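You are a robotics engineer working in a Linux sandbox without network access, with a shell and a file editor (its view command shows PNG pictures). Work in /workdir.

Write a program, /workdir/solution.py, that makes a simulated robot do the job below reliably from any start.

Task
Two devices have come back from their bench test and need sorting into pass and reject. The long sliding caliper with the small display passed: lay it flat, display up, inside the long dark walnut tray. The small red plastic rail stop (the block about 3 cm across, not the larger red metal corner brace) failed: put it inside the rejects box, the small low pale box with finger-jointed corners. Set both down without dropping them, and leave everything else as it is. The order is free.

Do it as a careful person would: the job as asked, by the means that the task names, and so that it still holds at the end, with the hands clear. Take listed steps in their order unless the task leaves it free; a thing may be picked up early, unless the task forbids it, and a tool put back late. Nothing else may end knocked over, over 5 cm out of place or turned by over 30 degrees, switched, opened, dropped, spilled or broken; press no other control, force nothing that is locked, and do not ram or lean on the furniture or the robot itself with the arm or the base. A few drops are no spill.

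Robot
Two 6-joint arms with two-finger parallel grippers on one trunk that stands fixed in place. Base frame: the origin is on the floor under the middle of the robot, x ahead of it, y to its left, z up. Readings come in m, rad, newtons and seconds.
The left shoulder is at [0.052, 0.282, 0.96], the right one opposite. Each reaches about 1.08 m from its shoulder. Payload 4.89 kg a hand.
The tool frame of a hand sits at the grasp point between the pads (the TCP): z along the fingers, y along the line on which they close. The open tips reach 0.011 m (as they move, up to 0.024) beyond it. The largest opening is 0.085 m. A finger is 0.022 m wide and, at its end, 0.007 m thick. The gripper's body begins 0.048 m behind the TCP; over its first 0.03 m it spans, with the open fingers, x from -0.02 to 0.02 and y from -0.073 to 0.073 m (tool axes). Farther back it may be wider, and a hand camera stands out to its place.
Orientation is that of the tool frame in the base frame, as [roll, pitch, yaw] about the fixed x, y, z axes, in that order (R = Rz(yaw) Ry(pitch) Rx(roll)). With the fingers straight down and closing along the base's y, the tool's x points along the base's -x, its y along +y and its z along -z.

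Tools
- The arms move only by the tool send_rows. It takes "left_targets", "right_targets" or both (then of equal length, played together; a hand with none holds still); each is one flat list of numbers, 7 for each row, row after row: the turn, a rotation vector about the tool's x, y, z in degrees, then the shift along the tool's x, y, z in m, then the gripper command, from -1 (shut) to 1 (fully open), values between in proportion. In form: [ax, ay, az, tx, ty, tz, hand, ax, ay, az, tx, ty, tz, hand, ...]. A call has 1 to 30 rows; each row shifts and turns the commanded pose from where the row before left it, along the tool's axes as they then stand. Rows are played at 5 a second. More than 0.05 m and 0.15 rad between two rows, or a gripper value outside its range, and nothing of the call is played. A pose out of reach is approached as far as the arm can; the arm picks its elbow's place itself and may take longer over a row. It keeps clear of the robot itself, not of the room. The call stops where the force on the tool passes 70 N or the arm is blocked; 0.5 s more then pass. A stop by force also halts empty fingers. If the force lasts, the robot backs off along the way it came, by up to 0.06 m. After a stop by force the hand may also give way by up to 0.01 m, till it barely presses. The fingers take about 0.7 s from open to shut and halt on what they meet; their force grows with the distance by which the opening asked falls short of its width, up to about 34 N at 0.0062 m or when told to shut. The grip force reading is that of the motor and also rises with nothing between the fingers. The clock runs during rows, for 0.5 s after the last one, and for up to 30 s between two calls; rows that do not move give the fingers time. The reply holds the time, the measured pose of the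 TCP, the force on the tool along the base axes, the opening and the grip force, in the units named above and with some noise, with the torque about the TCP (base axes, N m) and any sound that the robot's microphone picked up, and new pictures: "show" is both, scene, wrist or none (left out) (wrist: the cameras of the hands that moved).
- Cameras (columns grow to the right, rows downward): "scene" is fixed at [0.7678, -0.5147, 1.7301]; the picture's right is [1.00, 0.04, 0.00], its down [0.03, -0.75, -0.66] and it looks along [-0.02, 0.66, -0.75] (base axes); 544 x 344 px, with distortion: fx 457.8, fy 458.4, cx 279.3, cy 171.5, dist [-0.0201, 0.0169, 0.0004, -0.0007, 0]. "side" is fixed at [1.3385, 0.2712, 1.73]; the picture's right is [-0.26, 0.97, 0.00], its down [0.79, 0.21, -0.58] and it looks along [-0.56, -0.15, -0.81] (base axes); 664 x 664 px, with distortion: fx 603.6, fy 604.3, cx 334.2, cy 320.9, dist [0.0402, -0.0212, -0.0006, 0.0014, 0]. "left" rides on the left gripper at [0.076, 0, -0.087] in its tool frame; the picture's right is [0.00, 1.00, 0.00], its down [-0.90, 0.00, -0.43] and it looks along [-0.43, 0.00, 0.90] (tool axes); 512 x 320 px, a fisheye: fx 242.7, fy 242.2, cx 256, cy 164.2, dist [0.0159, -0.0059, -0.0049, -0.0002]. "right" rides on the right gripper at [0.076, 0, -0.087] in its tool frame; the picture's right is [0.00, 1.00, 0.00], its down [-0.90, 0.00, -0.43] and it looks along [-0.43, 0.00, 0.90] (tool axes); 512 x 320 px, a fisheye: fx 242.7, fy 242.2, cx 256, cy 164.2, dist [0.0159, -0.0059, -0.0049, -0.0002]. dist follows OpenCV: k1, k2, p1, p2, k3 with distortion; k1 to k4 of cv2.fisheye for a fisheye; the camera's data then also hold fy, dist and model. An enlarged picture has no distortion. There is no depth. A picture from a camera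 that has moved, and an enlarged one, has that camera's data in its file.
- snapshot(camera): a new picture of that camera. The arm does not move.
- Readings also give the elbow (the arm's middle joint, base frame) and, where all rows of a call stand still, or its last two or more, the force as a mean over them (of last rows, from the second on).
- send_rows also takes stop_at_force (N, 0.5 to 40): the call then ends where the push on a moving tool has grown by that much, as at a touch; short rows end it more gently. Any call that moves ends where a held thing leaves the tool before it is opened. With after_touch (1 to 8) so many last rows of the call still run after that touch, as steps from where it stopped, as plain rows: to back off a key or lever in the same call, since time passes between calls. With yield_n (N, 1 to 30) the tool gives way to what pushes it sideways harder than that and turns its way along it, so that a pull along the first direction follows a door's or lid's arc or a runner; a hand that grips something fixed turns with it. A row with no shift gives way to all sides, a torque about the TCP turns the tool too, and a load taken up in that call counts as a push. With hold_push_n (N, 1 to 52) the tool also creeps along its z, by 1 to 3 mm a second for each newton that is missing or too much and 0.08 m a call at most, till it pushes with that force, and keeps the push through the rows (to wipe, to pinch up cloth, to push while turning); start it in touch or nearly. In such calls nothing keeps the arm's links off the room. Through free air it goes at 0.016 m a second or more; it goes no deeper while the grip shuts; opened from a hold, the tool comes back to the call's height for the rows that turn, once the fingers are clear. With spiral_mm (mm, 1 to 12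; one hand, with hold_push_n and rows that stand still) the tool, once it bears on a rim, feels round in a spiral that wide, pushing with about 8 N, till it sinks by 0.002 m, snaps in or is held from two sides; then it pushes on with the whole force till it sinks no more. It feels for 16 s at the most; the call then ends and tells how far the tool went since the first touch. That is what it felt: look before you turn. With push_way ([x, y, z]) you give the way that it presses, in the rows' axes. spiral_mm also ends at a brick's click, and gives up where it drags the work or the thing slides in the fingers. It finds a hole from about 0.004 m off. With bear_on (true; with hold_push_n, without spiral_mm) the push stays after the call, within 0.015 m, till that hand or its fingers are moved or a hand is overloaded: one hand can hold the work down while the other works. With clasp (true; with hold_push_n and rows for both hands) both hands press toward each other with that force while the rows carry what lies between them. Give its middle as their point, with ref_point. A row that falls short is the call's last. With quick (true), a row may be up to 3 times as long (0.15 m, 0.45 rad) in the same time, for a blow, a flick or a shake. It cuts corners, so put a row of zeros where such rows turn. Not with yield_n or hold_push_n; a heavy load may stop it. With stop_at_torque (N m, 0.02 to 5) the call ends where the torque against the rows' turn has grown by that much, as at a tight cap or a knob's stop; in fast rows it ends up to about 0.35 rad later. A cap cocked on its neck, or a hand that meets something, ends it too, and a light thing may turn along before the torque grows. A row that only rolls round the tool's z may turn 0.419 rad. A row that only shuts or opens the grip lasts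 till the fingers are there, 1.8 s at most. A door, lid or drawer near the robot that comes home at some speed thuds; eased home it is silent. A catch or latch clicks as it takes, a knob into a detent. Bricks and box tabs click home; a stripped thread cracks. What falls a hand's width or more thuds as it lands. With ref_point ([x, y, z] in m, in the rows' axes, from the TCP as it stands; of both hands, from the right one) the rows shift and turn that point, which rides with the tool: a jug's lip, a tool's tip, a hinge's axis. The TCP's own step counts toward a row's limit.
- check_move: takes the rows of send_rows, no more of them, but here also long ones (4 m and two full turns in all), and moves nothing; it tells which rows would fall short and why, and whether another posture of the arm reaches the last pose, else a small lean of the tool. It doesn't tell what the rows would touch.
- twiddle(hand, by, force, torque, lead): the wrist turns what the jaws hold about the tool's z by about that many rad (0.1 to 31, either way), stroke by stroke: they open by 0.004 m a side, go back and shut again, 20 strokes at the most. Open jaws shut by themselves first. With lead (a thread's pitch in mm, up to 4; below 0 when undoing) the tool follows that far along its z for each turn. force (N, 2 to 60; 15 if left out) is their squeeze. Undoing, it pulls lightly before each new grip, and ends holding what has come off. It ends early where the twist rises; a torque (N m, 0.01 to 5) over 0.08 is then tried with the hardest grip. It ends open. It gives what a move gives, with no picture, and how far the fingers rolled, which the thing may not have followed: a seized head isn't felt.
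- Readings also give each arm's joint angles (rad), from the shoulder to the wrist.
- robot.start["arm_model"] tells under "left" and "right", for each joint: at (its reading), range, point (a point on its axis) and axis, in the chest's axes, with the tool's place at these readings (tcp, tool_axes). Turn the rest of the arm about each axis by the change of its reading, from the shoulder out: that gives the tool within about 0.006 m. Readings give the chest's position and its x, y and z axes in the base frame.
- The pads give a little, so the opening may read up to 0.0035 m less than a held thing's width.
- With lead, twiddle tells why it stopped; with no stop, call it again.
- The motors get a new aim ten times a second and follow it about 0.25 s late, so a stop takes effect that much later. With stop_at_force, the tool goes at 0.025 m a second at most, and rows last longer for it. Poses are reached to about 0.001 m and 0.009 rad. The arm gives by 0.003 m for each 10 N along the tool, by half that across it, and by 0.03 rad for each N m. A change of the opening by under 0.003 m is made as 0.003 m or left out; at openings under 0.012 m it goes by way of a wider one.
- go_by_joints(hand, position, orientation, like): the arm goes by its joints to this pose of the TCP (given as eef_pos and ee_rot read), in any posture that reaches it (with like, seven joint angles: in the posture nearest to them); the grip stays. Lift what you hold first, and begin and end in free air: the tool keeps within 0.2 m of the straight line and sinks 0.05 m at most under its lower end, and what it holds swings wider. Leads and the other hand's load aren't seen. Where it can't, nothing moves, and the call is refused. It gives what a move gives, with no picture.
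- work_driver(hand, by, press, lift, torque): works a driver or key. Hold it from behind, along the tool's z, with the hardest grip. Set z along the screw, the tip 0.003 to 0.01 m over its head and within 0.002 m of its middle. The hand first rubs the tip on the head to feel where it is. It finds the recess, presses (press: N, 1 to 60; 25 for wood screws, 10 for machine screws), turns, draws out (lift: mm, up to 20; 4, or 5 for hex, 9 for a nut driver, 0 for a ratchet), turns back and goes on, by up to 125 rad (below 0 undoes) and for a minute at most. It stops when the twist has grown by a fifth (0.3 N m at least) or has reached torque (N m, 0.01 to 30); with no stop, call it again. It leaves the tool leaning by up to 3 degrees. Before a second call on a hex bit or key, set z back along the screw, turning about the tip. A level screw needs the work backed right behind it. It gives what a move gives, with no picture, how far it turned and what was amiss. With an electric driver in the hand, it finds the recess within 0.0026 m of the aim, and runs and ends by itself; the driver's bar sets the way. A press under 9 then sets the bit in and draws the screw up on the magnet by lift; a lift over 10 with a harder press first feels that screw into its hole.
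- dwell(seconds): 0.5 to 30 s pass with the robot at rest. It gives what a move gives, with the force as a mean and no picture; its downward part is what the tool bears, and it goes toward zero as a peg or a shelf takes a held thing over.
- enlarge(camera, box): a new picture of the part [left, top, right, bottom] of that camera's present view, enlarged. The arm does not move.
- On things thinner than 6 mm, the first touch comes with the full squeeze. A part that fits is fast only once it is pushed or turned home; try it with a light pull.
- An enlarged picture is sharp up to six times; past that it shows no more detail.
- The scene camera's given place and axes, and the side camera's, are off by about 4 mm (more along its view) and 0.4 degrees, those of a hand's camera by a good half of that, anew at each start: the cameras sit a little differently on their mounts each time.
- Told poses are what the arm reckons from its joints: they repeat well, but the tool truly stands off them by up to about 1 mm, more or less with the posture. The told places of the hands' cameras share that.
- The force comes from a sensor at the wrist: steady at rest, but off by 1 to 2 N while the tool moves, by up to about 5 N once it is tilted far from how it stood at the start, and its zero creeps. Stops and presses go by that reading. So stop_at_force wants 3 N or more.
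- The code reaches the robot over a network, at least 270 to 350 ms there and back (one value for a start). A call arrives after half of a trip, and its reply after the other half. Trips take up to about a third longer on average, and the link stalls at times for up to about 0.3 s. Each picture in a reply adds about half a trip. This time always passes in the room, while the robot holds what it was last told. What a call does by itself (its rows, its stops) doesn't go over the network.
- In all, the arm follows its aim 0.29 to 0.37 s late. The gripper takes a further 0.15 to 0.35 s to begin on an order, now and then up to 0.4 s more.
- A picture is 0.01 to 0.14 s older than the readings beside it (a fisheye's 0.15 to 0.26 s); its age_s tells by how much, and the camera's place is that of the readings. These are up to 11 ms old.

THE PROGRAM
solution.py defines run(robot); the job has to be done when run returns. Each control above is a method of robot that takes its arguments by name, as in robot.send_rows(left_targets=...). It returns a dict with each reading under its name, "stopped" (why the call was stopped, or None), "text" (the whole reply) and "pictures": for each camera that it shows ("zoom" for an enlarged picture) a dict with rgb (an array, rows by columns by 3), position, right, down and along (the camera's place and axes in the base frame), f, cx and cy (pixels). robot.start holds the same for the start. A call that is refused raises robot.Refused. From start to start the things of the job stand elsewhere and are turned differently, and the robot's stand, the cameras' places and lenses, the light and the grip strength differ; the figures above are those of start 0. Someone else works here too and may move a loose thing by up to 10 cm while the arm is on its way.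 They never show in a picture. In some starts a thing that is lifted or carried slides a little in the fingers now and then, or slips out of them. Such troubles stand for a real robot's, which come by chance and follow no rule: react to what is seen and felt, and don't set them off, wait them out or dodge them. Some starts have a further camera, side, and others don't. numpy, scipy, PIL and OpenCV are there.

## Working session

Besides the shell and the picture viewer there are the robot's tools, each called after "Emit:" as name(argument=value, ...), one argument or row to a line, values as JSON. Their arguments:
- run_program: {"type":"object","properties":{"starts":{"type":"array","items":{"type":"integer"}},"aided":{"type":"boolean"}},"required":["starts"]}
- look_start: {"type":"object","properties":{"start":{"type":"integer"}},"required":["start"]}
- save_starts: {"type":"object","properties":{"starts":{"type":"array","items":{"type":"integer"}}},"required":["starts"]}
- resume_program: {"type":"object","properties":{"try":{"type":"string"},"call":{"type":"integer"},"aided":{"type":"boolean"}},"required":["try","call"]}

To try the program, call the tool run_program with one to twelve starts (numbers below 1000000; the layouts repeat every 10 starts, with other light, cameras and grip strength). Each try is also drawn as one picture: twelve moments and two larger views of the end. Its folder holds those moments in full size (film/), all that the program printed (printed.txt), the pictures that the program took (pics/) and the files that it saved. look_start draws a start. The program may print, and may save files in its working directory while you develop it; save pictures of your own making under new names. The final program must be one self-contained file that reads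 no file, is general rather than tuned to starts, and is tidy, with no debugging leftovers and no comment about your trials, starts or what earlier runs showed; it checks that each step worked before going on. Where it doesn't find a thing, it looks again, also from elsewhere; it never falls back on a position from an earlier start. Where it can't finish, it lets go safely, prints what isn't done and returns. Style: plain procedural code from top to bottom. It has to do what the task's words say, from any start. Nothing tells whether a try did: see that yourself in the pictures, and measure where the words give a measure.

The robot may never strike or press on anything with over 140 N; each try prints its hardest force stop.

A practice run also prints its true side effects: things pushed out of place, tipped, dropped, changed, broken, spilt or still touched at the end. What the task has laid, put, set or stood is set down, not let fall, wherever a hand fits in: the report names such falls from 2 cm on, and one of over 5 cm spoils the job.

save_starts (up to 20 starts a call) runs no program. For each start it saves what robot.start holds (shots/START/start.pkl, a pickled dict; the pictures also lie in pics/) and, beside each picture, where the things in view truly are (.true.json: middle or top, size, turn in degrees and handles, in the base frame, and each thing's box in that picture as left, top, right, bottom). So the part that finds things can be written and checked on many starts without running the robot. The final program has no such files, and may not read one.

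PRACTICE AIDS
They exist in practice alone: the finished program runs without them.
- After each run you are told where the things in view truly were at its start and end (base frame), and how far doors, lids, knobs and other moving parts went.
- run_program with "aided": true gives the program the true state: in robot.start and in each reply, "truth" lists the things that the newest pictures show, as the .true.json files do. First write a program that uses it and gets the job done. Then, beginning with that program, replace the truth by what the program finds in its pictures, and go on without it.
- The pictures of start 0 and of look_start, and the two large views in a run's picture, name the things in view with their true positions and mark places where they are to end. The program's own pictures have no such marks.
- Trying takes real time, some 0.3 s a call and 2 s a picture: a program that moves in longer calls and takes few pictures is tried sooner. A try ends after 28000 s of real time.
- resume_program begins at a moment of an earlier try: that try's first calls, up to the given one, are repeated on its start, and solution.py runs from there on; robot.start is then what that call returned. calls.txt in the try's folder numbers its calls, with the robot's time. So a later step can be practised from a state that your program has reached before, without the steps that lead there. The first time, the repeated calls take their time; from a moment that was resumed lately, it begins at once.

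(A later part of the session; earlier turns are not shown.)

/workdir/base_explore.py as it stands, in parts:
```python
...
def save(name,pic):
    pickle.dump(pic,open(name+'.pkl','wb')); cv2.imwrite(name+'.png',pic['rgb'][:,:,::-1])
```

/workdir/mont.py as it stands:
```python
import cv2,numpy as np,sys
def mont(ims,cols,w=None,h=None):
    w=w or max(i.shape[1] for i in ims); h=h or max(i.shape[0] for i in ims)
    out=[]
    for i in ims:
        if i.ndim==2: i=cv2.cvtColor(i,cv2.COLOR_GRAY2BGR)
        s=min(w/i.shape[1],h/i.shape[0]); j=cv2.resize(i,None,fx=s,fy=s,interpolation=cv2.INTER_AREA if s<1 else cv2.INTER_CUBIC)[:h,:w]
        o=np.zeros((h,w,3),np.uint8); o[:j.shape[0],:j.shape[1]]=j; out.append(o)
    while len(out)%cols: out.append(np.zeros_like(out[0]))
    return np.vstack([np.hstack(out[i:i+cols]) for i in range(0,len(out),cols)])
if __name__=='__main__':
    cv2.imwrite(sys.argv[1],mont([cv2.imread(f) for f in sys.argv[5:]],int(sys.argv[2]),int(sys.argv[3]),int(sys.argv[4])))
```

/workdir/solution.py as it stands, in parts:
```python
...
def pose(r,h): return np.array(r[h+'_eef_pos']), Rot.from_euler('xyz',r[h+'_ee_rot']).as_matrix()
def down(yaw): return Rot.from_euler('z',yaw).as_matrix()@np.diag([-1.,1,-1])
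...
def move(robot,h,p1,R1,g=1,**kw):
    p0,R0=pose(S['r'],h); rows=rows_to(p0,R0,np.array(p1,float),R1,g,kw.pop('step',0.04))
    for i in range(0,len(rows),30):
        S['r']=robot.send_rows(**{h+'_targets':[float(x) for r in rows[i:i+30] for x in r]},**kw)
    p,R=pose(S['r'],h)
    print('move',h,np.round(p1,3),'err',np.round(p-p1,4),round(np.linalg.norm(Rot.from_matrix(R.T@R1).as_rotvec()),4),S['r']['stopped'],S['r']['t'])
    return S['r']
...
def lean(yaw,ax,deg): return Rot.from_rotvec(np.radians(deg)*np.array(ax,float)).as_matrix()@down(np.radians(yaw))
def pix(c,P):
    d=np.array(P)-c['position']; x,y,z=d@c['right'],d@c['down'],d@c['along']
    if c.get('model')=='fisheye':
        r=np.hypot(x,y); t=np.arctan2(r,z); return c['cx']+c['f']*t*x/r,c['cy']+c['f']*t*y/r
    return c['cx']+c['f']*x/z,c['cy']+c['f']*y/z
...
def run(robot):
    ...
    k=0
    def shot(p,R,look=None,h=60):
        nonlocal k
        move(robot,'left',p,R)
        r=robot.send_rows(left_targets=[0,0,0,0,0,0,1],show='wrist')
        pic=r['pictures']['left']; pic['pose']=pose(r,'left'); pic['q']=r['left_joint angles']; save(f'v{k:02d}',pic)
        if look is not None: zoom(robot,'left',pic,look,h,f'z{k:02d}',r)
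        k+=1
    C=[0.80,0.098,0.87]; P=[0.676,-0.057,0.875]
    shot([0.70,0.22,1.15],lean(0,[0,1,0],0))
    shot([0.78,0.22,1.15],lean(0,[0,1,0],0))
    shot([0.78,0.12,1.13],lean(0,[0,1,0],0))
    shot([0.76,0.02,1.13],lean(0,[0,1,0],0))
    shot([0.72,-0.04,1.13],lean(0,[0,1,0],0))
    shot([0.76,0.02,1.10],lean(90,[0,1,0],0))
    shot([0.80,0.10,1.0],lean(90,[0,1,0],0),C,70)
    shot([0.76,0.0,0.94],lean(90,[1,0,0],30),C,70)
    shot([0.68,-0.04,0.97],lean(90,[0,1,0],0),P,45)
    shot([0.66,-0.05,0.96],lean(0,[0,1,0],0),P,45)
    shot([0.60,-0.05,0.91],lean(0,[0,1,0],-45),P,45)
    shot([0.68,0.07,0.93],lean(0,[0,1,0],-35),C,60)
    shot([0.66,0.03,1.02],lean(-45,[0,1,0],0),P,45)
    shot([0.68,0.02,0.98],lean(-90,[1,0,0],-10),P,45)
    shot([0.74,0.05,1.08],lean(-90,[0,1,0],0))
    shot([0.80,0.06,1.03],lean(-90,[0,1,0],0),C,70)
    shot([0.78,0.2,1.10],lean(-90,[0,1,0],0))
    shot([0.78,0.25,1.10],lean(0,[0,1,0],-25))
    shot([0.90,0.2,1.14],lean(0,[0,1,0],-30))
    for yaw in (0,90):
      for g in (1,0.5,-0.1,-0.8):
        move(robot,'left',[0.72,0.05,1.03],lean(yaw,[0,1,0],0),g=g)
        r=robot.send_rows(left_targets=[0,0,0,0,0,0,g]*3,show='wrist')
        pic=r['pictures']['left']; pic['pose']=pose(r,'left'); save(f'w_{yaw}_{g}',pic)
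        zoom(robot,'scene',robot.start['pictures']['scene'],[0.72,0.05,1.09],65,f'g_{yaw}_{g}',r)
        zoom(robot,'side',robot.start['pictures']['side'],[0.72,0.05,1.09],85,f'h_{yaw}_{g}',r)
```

View /workdir/v/m.png

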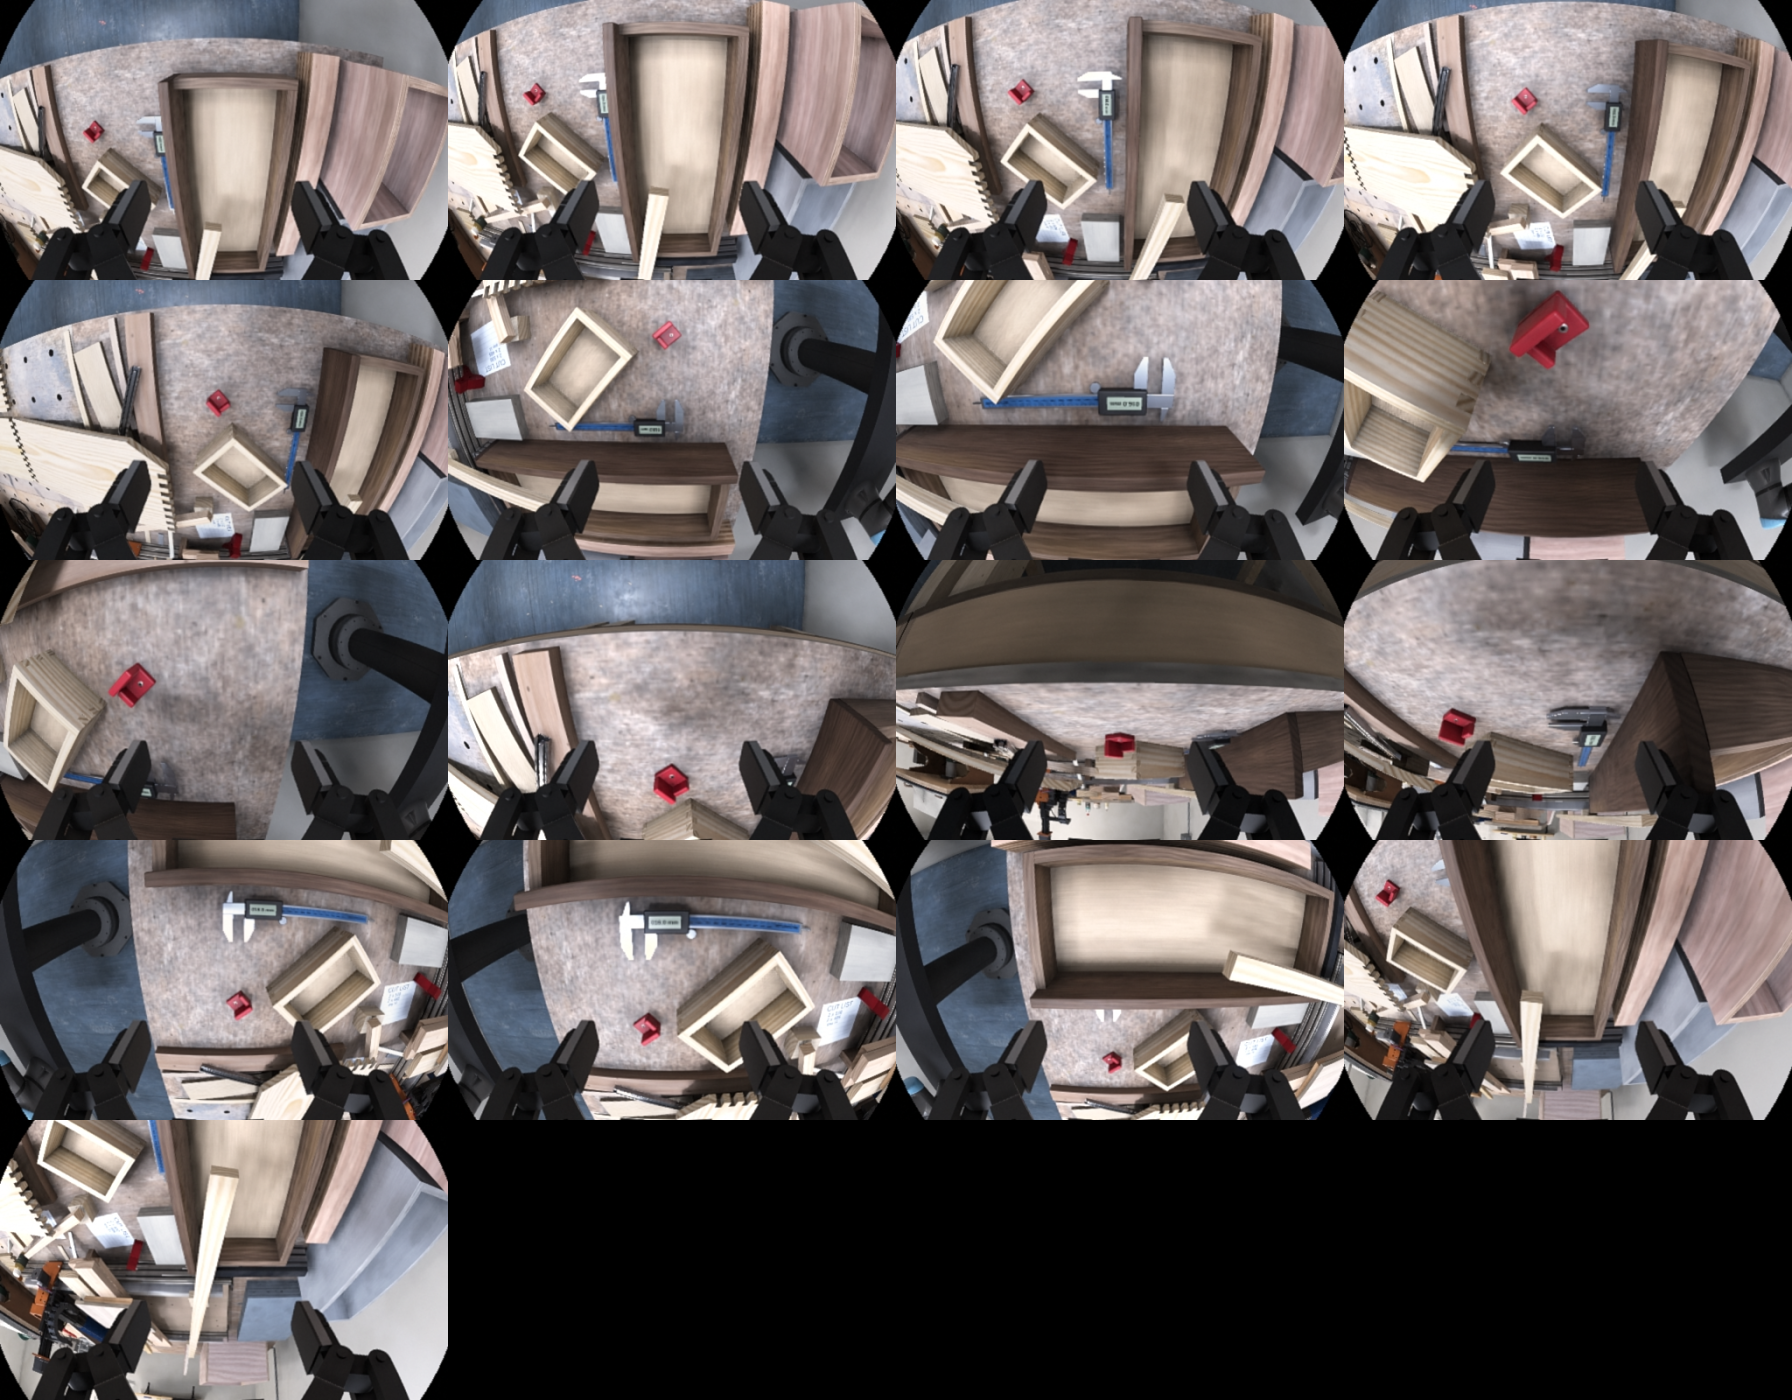

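View /workdir/v/g.png

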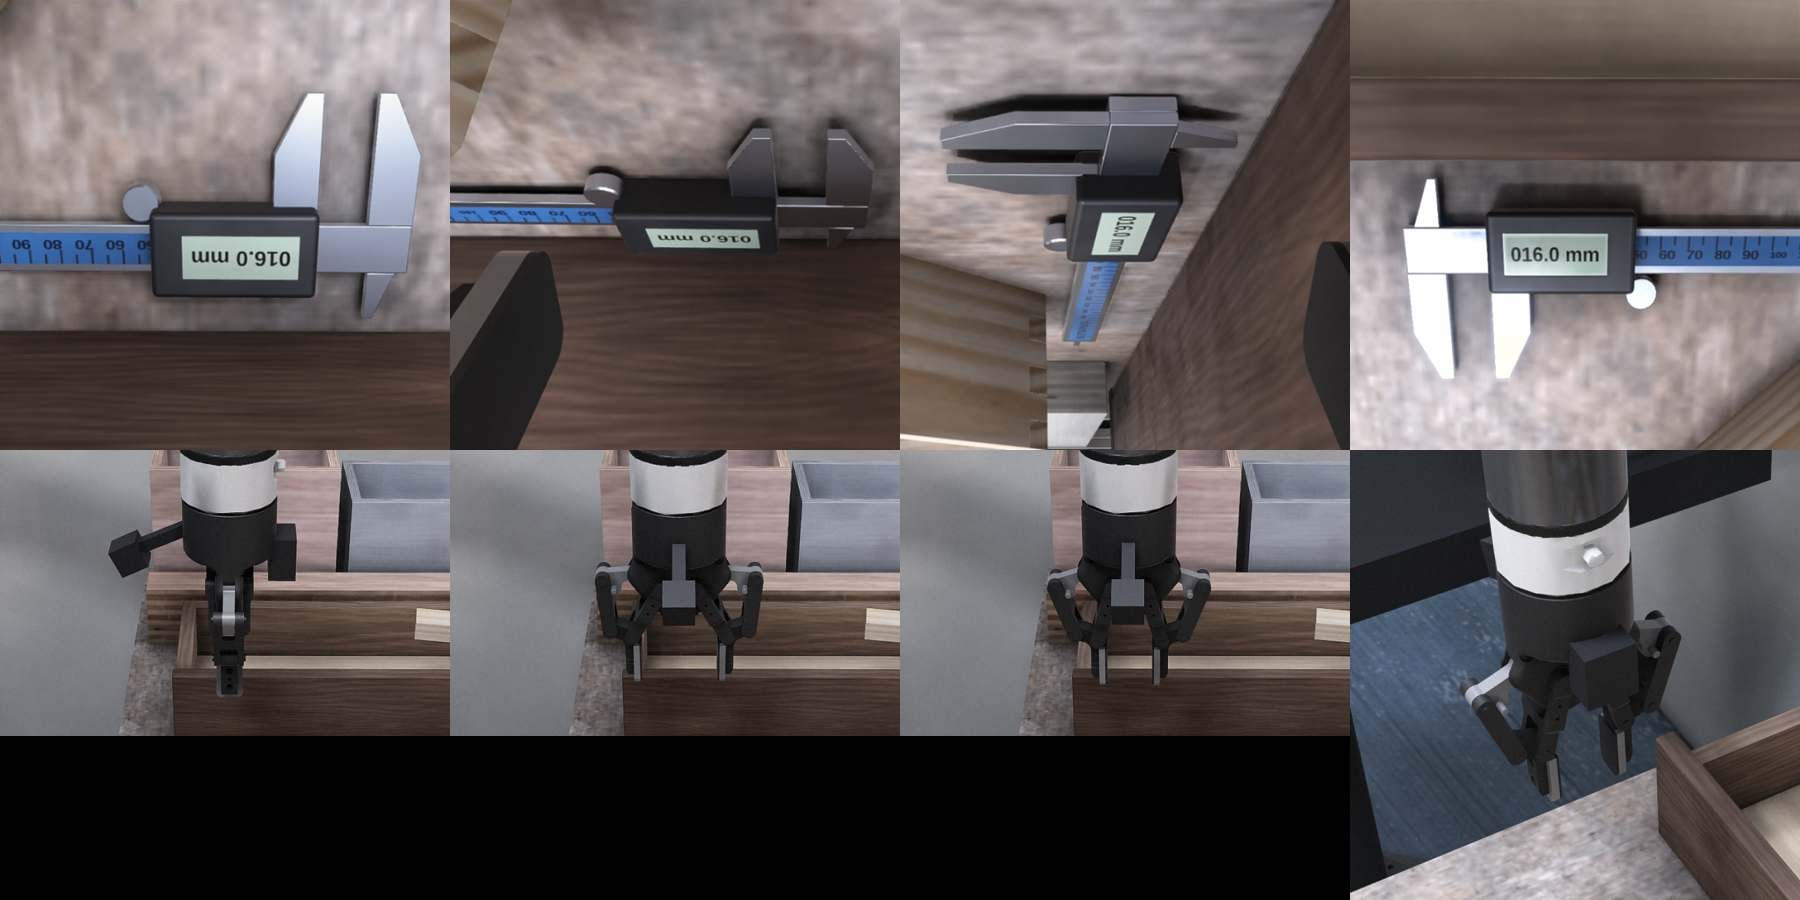

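```bash
cd /workdir; cat > lib0.py <<'E'
import numpy as np, cv2, pickle, time
from scipy.spatial.transform import Rotation as Rot
from scipy.optimize import least_squares
def load(f): return pickle.load(open(f,'rb'))
def axes(c):
    u,_,v=np.linalg.svd(np.array([c['right'],c['down'],c['along']]).T); return u@v
def project(c,P):
    d=(np.asarray(P,float)-c['position'])@axes(c); x,y,z=d[...,0],d[...,1],d[...,2]
    k=c.get('dist'); 
    if c.get('model')=='fisheye':
        r=np.hypot(x,y)+1e-12; t=np.arctan2(r,z); t2=t*t
        s=t*(1+t2*(k[0]+t2*(k[1]+t2*(k[2]+t2*k[3]))))/r; a,b=x*s,y*s; ok=t<1.15
    else:
        ok=z>0.01; z=np.maximum(z,0.01); a,b=x/z,y/z
        if k is not None:
            r2=a*a+b*b; ok&=r2<1.5; s=1+r2*(k[0]+r2*(k[1]+r2*k[4]))
            a,b=a*s+2*k[2]*a*b+k[3]*(r2+2*a*a),b*s+k[2]*(r2+2*b*b)+2*k[3]*a*b
    u=np.where(ok,c['cx']+c['f']*a,-1e3); v=np.where(ok,c['cy']+c.get('fy',c['f'])*b,-1e3)
    return np.stack([u,v],-1)
def rays(c,uv):
    uv=np.asarray(uv,float).reshape(-1,1,2); K=np.array([[c['f'],0,c['cx']],[0,c.get('fy',c['f']),c['cy']],[0,0,1]])
    if c.get('model')=='fisheye': n=cv2.fisheye.undistortPoints(uv,K,np.array(c['dist'],float))
    else: n=cv2.undistortPoints(uv,K,np.array(c.get('dist',np.zeros(5)),float))
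    d=np.c_[n.reshape(-1,2),np.ones(len(n))]@axes(c).T
    return d/np.linalg.norm(d,axis=1)[:,None]
def ortho(c,x0,y0,nx,ny,res,z,img=None):
    X,Y=np.meshgrid(x0+res*np.arange(nx),y0+res*np.arange(ny),indexing='ij')
    uv=project(c,np.stack([X,Y,np.full_like(X,z)],-1)).astype(np.float32)
    return cv2.remap(c['rgb'] if img is None else img,uv[...,0],uv[...,1],cv2.INTER_LINEAR)
def fix(c,w):
    c=dict(c); A=axes(c); c['position']=c['position']+A@w[3:6]; B=A@Rot.from_rotvec(w[:3]).as_matrix(); c['right'],c['down'],c['along']=B.T; return c
def handmask(c):
    m=np.full(c['rgb'].shape[:2],255,np.uint8)
    cv2.fillPoly(m,[np.array([[20,320],[60,245],[150,192],[185,195],[185,320]]),np.array([[492,320],[452,245],[362,192],[327,195],[327,320]]),np.array([[0,300],[512,300],[512,320],[0,320]])],0)
    yy,xx=np.mgrid[:320,:512]; m[np.hypot(xx-256,yy-164)>258]=0
    return m
def matches(V,z=0.86,res=0.0015,x0=0.55,y0=-0.3,n=(400,450)):
    G=[];M=[]
    for c in V:
        g=ortho(c,x0,y0,*n,res,z,cv2.cvtColor(c['rgb'],cv2.COLOR_RGB2GRAY)).astype(np.float32); m=cv2.erode(ortho(c,x0,y0,*n,res,z,handmask(c)),np.ones((21,21)))>250
        h=cv2.GaussianBlur(g,(0,0),1.0)-cv2.GaussianBlur(g,(0,0),6); h/=np.sqrt(cv2.GaussianBlur(h*h,(0,0),8))+1
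        G.append(np.clip(128+50*h,0,255).astype(np.uint8)); M.append(m)
    out=[]
    for i in range(len(V)):
        for j in range(i+1,len(V)):
            m=(M[i]&M[j]).astype(np.uint8)
            p=cv2.goodFeaturesToTrack(G[i],300,0.01,10,mask=m,blockSize=9)
            if p is None: continue
            q,st,er=cv2.calcOpticalFlowPyrLK(G[i],G[j],p,None,winSize=(21,21),maxLevel=2)
            b,st2,_=cv2.calcOpticalFlowPyrLK(G[j],G[i],q,None,winSize=(21,21),maxLevel=2)
            ok=(st.ravel()>0)&(st2.ravel()>0)&(np.linalg.norm(b-p,axis=2).ravel()<0.5)&(er.ravel()<22)
            if ok.sum()<8: continue
            P=[np.c_[x0+res*a[ok,0,1],y0+res*a[ok,0,0],np.full(ok.sum(),z)] for a in (p,q)]
            out.append((i,j,(P[0]-V[i]['position'])@axes(V[i]),(P[1]-V[j]['position'])@axes(V[j])))
    return out
def calib(V,Ms,z=0.86):
    def hit(k,d,w):
        A=axes(V[k]); o=V[k]['position']+A@w[3:6]; D=d@(A@Rot.from_rotvec(w[:3]).as_matrix()).T
        return o[:2]+D[:,:2]*((w[6]-o[2])/D[:,2])[:,None]
    def f(w): return np.concatenate([(hit(i,a,w)-hit(j,b,w)).ravel()/0.0004 for i,j,a,b in Ms]+[w[:3]/0.004,w[3:6]/0.002])
    w=np.r_[np.zeros(6),z]
    for s in (6,2,1): w=least_squares(f,w,loss='cauchy',f_scale=s,x_scale=0.001).x
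    r=f(w)[:-6].reshape(-1,2); e=np.linalg.norm(r,axis=1)
    return w,len(e),np.mean(e<2),np.median(e)*0.4
E
cat > t1.py <<'E'
from lib0 import *
np.set_printoptions(precision=2,suppress=True,linewidth=150)
A=[load(f'runs/003_start4/v{k:02d}.pkl') for k in range(19)]
for idx in ([0,1,2,3,4,5,6,8,9,12,13,14,15,16,17,18],[2,3,4,5],[2,3,4,14],[3,4,5,14],[3,5,14],[3,4,5,14,17],[4,8,9,12,13],[3,5,6,8,14,15]):
    V=[A[k] for k in idx]; t=time.time(); Ms=matches(V); w,n,fr,me=calib(V,Ms)
    # effect on a point 0.17 m along the camera's axis
    print(idx,np.degrees(w[:3]),w[3:6]*1000,round(w[6],4),n,round(fr,2),round(me,2),'at grip',1000*(w[3:6]+np.cross(w[:3],[0,0,0.17])),round(time.time()-t,1))
    if len(idx)>10: np.save('w4.npy',w)
E
python3 t1.py
```

```text
[0, 1, 2, 3, 4, 5, 6, 8, 9, 12, 13, 14, 15, 16, 17, 18] [-0.01  0.03 -0.1 ] [ 2.2  -1.84  1.59] 0.8608 10253 0.66 0.53 at grip [ 2.29 -1.8   1.59] 2.4
[2, 3, 4, 5] [-0.03  0.01 -0.05] [  2.32 -10.3   18.84] 0.8411 992 0.71 0.29 at grip [  2.35 -10.21  18.84] 0.2
[2, 3, 4, 14] [-0.09 -0.09 -0.05] [ 2.89 -2.07  1.13] 0.861 1084 0.67 0.37 at grip [ 2.62 -1.8   1.13] 0.2
[3, 4, 5, 14] [-0.08 -0.13  0.05] [ 3.01 -1.47 -0.34] 0.8624 972 0.72 0.3 at grip [ 2.63 -1.23 -0.34] 0.2
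[3, 5, 14] [-0.02 -0.31  0.38] [ 3.69 -0.86 -0.33] 0.8636 447 0.75 0.29 at grip [ 2.79 -0.79 -0.33] 0.1
[3, 4, 5, 14, 17] [-0.09 -0.13 -0.05] [ 3.09 -2.93  2.25] 0.8588 1161 0.7 0.39 at grip [ 2.71 -2.67  2.25] 0.3
[4, 8, 9, 12, 13] [-0.15  0.15 -0.13] [ 1.66 -1.92  0.53] 0.8617 961 0.84 0.33 at grip [ 2.11 -1.47  0.53] 0.3
[3, 5, 6, 8, 14, 15] [-0.11 -0.02 -0.12] [ 2.49  0.6  -4.96] 0.8677 1608 0.72 0.35 at grip [ 2.44  0.91 -4.96] 0.4
```

```bash
cd /workdir; cat > t2.py <<'E'
from lib0 import *
from mont import mont
w=np.load('w4.npy')
R='runs/003_start4/'
def getz(k):
    v=load(R+f'v{k:02d}.pkl'); z=load(R+f'z{k:02d}.pkl'); return fix(z,w)
def grid(c,x0,y0,x1,y1,res,z,step):
    im=ortho(c,x0,y0,int((x1-x0)/res),int((y1-y0)/res),res,z)
    im=np.ascontiguousarray(im.transpose(1,0,2)[::-1,:,::-1]); H=im.shape[0]
    for x in np.arange(np.ceil(x0/step)*step,x1,step):
        u=int(round((x-x0)/res)); cv2.line(im,(u,0),(u,8),(0,255,255),1); cv2.putText(im,f'{x*1000:.0f}',(u-12,20),0,0.38,(0,255,255),1)
        for y in np.arange(np.ceil(y0/step)*step,y1,step): cv2.drawMarker(im,(u,H-1-int(round((y-y0)/res))),(0,255,255),0,5)
    for y in np.arange(np.ceil(y0/step)*step,y1,step):
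        v=H-1-int(round((y-y0)/res)); cv2.putText(im,f'{y*1000:.0f}',(2,v+4),0,0.38,(0,255,255),1)
    return im
if __name__=='__main__':
    a=[grid(getz(k),0.73,0.04,0.87,0.14,0.0002,z,0.01) for z in (0.8765,0.8675) for k in (6,15)]
    cv2.imwrite('v/m.png',mont(a,2))
    V=[fix(load(R+f'v{k:02d}.pkl'),w) for k in range(19)]
    a=[grid(V[k],0.62,0.10,1.18,0.38,0.0007,z,0.02) for k,z in ((1,0.957),(16,0.957),(1,0.94),(16,0.94),(1,0.869),(18,0.94))]
    cv2.imwrite('v/g.png',mont(a,2))
E
python3 t2.py
```

```text
(no output)
```

View /workdir/v/m.png

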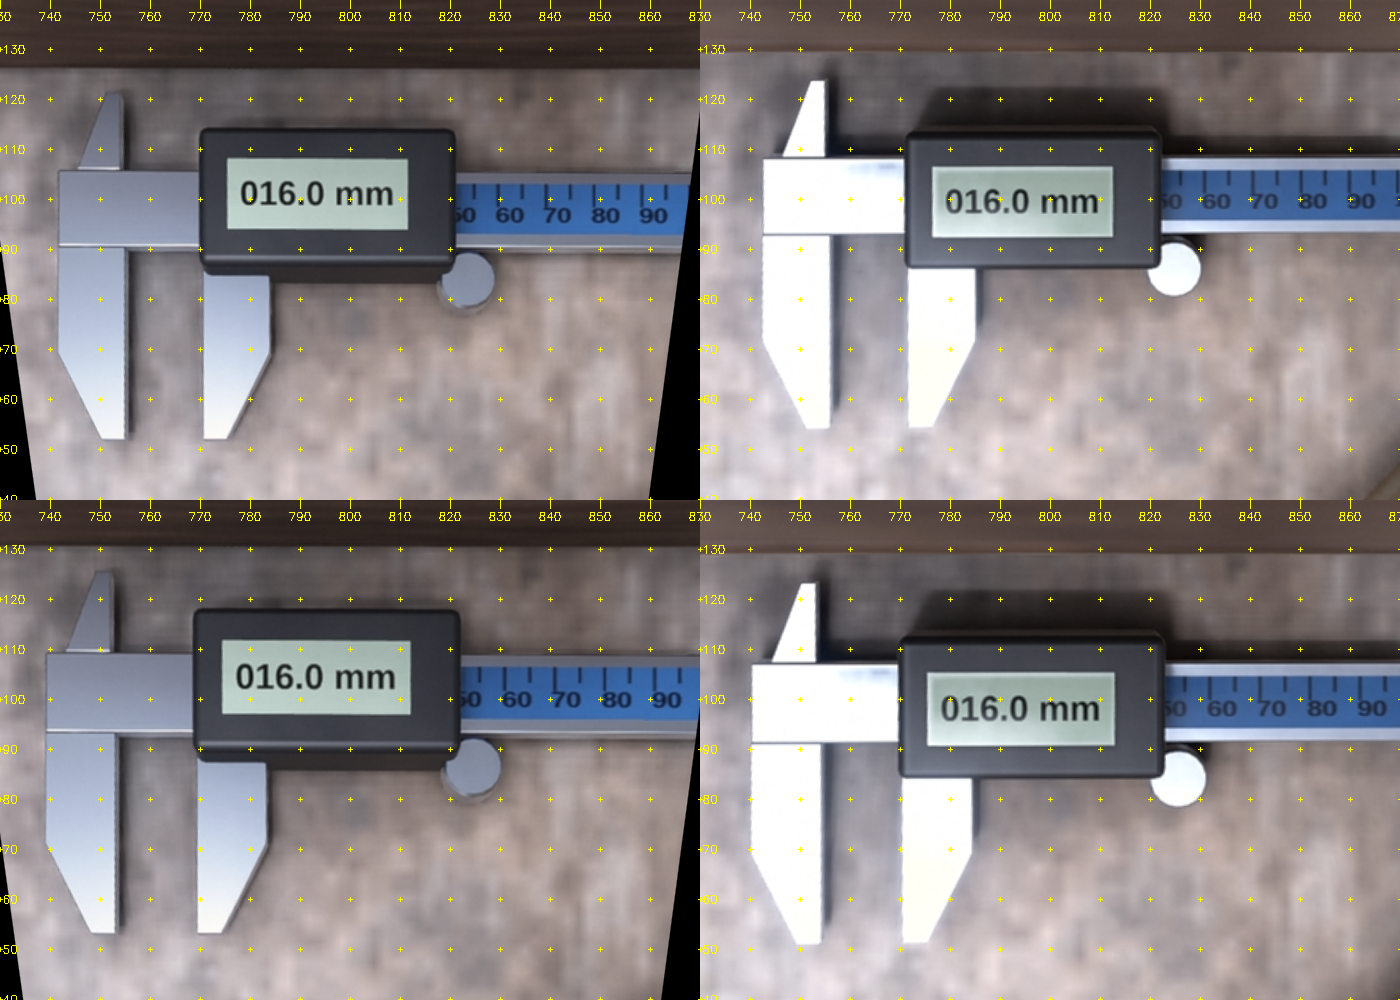

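View /workdir/v/g.png

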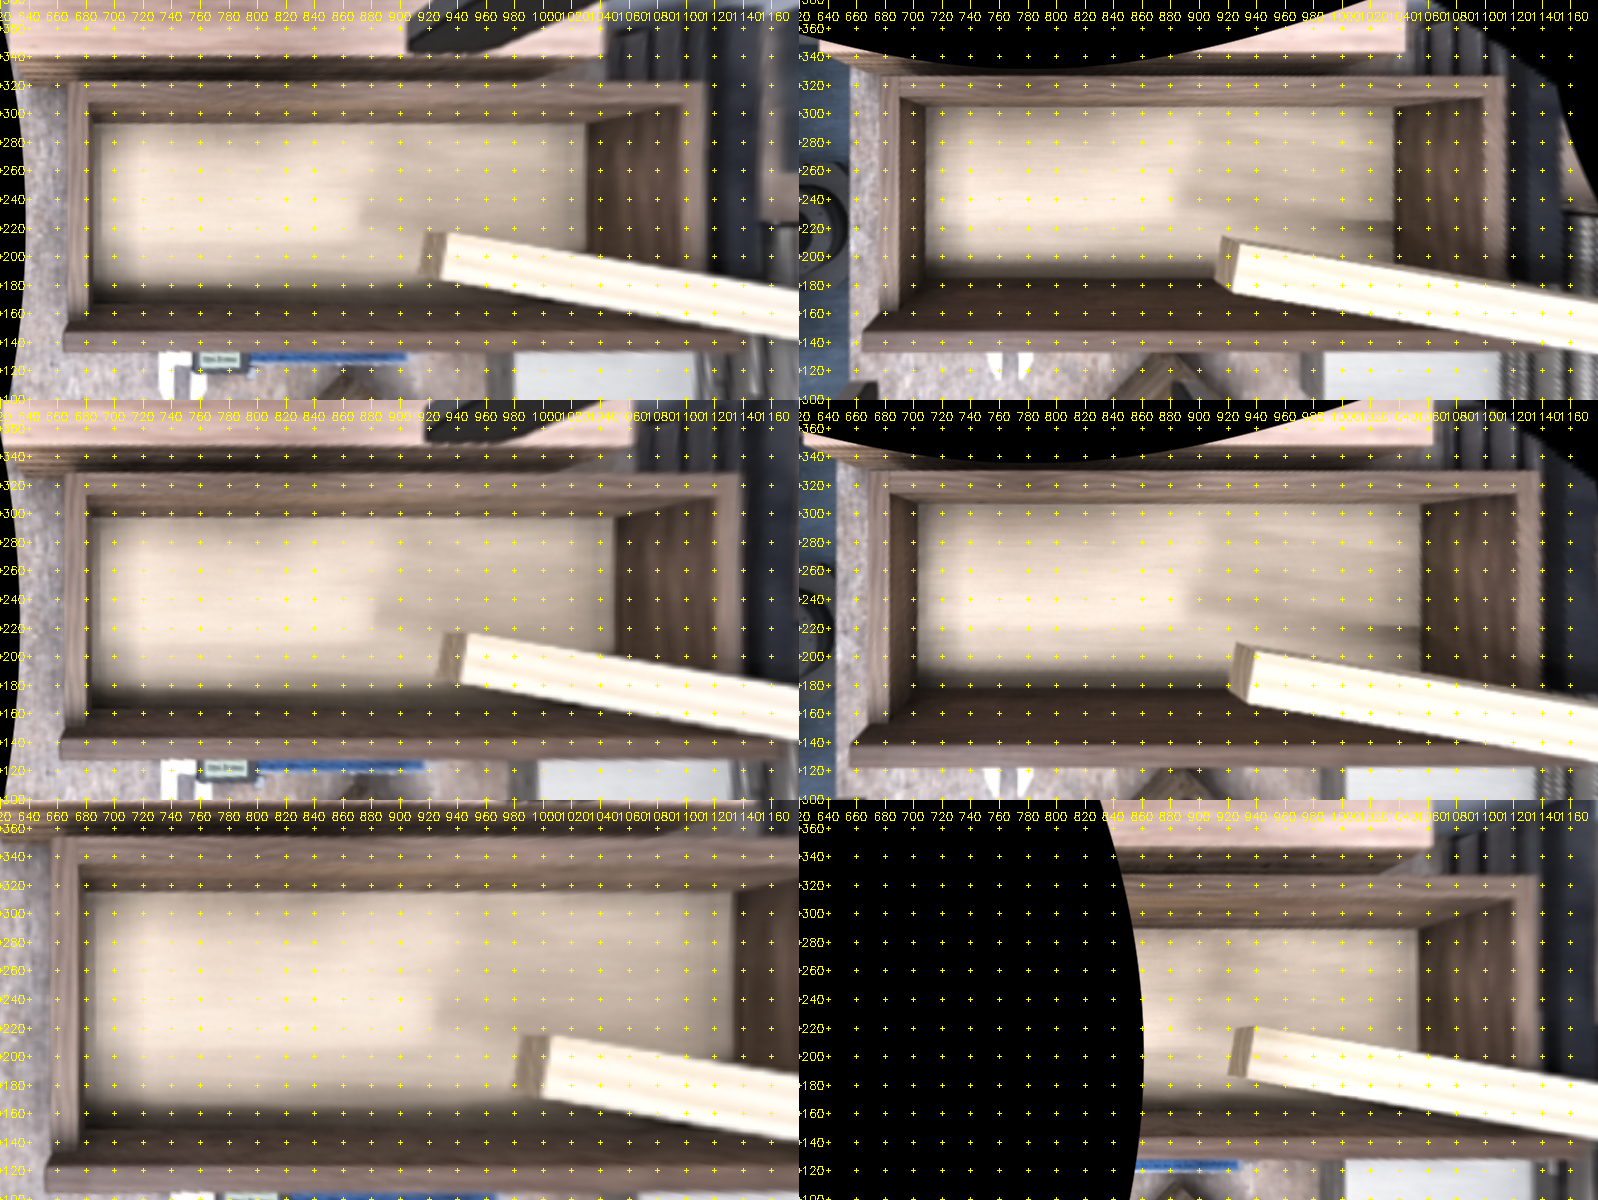

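```bash
cd /workdir; python3 - <<'E'
s=open('solution.py').read()
i=s.index("    C=[0.80"); 
s=s[:i]+'''    P=[0.676,-0.057,0.875]
    shot([0.72,0.05,1.12],lean(0,[0,1,0],0))
    shot([0.72,-0.04,1.10],lean(0,[0,1,0],-15))
    shot([0.745,-0.057,0.99],lean(0,[0,1,0],0),P,40)
    shot([0.72,-0.10,0.97],lean(-45,[0,1,0],0),P,45)
    shot([0.70,-0.08,0.94],lean(-45,[1,1,0],0),P,55)
    shot([0.676,-0.07,0.93],lean(-100,[1,0,0],-15),P,55)
    shot([0.66,-0.055,0.92],lean(0,[0,1,0],-30),P,55)
    shot([0.66,-0.065,0.93],lean(45,[1,-1,0],15),P,55)
    shot([0.676,-0.057,0.93],lean(90,[1,0,0],10),P,55)
    shot([0.68,-0.057,0.94],lean(135,[1,0,0],0),P,55)
    shot([0.70,0.0,1.10],lean(90,[1,0,0],0))
    c=robot.start['pictures']['scene']
    for yaw in (0,90):
      for g in (1,0.3,-0.3):
        T=np.array([0.70,0.0,1.10])
        R=Rot.from_rotvec([np.radians(-42),0,0]).as_matrix()@down(np.radians(yaw))
        move(robot,'left',T,R,g=g)
        r=robot.send_rows(left_targets=[0,0,0,0,0,0,g]*3,show='wrist')
        pic=r['pictures']['left']; pic['pose']=pose(r,'left'); save(f'w_{yaw}_{g}',pic)
        u,v=pix(c,T-0.05*R[:,2]); z=robot.enlarge(camera='scene',box=[int(u-75),int(v-48),int(u+75),int(v+48)]); pic=z['pictures']['zoom']; pic['pose']=pose(r,'left'); pic['opening']=r['left_opening']; save(f'g_{yaw}_{g}',pic)
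'''
open('solution.py','w').write(s)
E
```

```text
(no output)
```

Emit:
run_program(
  starts=[0],
  aided=true,
)

```text
start 0: the program ran to its end; ended at 69 s after 48 calls; force stops 0; side effects: none; picture: runs/004_start0/film.png
truly, at the start (base frame, m): caliper middle [0.858, 0.088, 0.863], turned 0.0 degrees; walnut tray middle [0.908, 0.232, 0.909], turned 0.0 degrees; red rail stop middle [0.676, -0.057, 0.875], turned -45.0 degrees; finger-jointed box top [0.91, 0.038, 0.865], turned -176.0 degrees; thin lath middle [0.714, -0.222, 0.866], turned 5.0 degrees; small plywood box middle [0.735, 0.475, 0.96], turned 0.0 degrees; spruce slat middle [0.752, -0.27, 0.865], turned 13.0 degrees; inner runner rail middle [0.795, -0.22, 0.89], slid to 0.0 (shut 0.0, open 0.14); drawer runner middle [0.796, -0.22, 0.89], turned -21.0 degrees; stained rail middle [0.802, -0.178, 0.871], turned 0.0 degrees; tapered strip middle [0.758, -0.33, 0.869], turned 6.0 degrees; caliper slider middle [0.796, 0.098, 0.868], slid to 0.016 (shut 0.0, open 0.135); plywood beam middle [0.845, 0.372, 0.897], turned 0.0 degrees
truly, at the end (base frame, m): caliper middle [0.858, 0.088, 0.863], turned 0.0 degrees; walnut tray middle [0.908, 0.232, 0.909], turned 0.0 degrees; red rail stop middle [0.676, -0.057, 0.875], turned -45.0 degrees; finger-jointed box top [0.91, 0.038, 0.865], turned -176.0 degrees; caliper slider middle [0.796, 0.098, 0.868], slid to 0.016 (shut 0.0, open 0.135); finger-jointed box middle [0.91, 0.038, 0.89], turned -176.0 degrees; stained rail middle [0.802, -0.178, 0.871], turned 0.0 degrees; inner runner rail middle [0.795, -0.22, 0.89], slid to 0.0 (shut 0.0, open 0.14); drawer runner middle [0.796, -0.22, 0.89], turned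 -21.0 degrees; thin lath middle [0.714, -0.222, 0.866], turned 5.0 degrees; spruce slat middle [0.752, -0.27, 0.865], turned 13.0 degrees; chunky block middle [1.025, -0.085, 0.878], turned 0.0 degrees; tapered strip middle [0.758, -0.33, 0.869], turned 6.0 degrees; plywood beam middle [0.845, 0.372, 0.897], turned 0.0 degrees
truly, parts that move: inner runner rail slides from 0 (shut) to 140 (open) mm: 0 at the start, 0 to 0 on the way, 0 at the end; caliper slider slides from 0 (shut) to 135 (open) mm: 16 at the start, 16 to 16 on the way, 16 at the end
move left [0.72 0.05 1.12] err [ 0.     -0.0005 -0.0005] 0.0026 None 2.4
move left [ 0.72 -0.04  1.1 ] err [-0.0003  0.0005  0.0009] 0.0043 None 5.5
move left [ 0.745 -0.057  0.99 ] err [ 0.0007 -0.001   0.0008] 0.0111 None 8.3
move left [ 0.72 -0.1   0.97] err [-0.0002  0.0007 -0.0008] 0.0081 None 12.4
move left [ 0.7  -0.08  0.94] err [ 0.0001  0.0001 -0.0003] 0.0034 None 15.7
move left [ 0.676 -0.07   0.93 ] err [0.0004 0.0001 0.0006] 0.003 None 20.1
move left [ 0.66  -0.055  0.92 ] err [-0.0011 -0.0003 -0.0001] 0.0078 None 25.6
move left [ 0.66  -0.065  0.93 ] err [ 0.0001  0.005  -0.0052] 0.386 None 29.4
move left [ 0.676 -0.057  0.93 ] err [-0.0159 -0.0031 -0.0051] 1.1819 None 32.4
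move left [ 0.68  -0.057  0.94 ] err [-0.0199 -0.0031 -0.0151] 1.9721 None 35.4
move left [0.7 0.  1.1] err [0.     0.0001 0.0008] 0.0028 None 40.1
move left [0.7 0.  1.1] err [ 0.     -0.0011 -0.001 ] 0.0039 None 45.3
move left [0.7 0.  1.1] err [0.0001 0.0004 0.0005] 0.0053 None 49.3
move left [0.7 0.  1.1] err [ 0.0002  0.0001 -0.0007] 0.009 None 53.3
move left [0.7 0.  1.1] err [ 0.0001  0.     -0.0003] 0.0015 None 59.1
move left [0.7 0.  1.1] err [ 0.0001  0.     -0.0004] 0.0012 None 63.1
move left [0.7 0.  1.1] err [0.0002 0.0001 0.0007] 0.0012 None 67.1
```

```bash
cd /workdir; R=runs/004_start0; ls $R/film; python3 mont.py v/g.png 4 400 400 $R/z0{2,3,4,5,6,7,8,9}.png; python3 mont.py v/m.png 3 544 348 $R/g_{0,90}_{1,0.3,-0.3}.png $R/film/*0{4,5,6}*.png
```

```text
00_0s.png
01_5s.png
02_12s.png
03_20s.png
04_26s.png
05_31s.png
06_36s.png
07_45s.png
08_51s.png
09_59s.png
10_65s.png
11_69s.png
```

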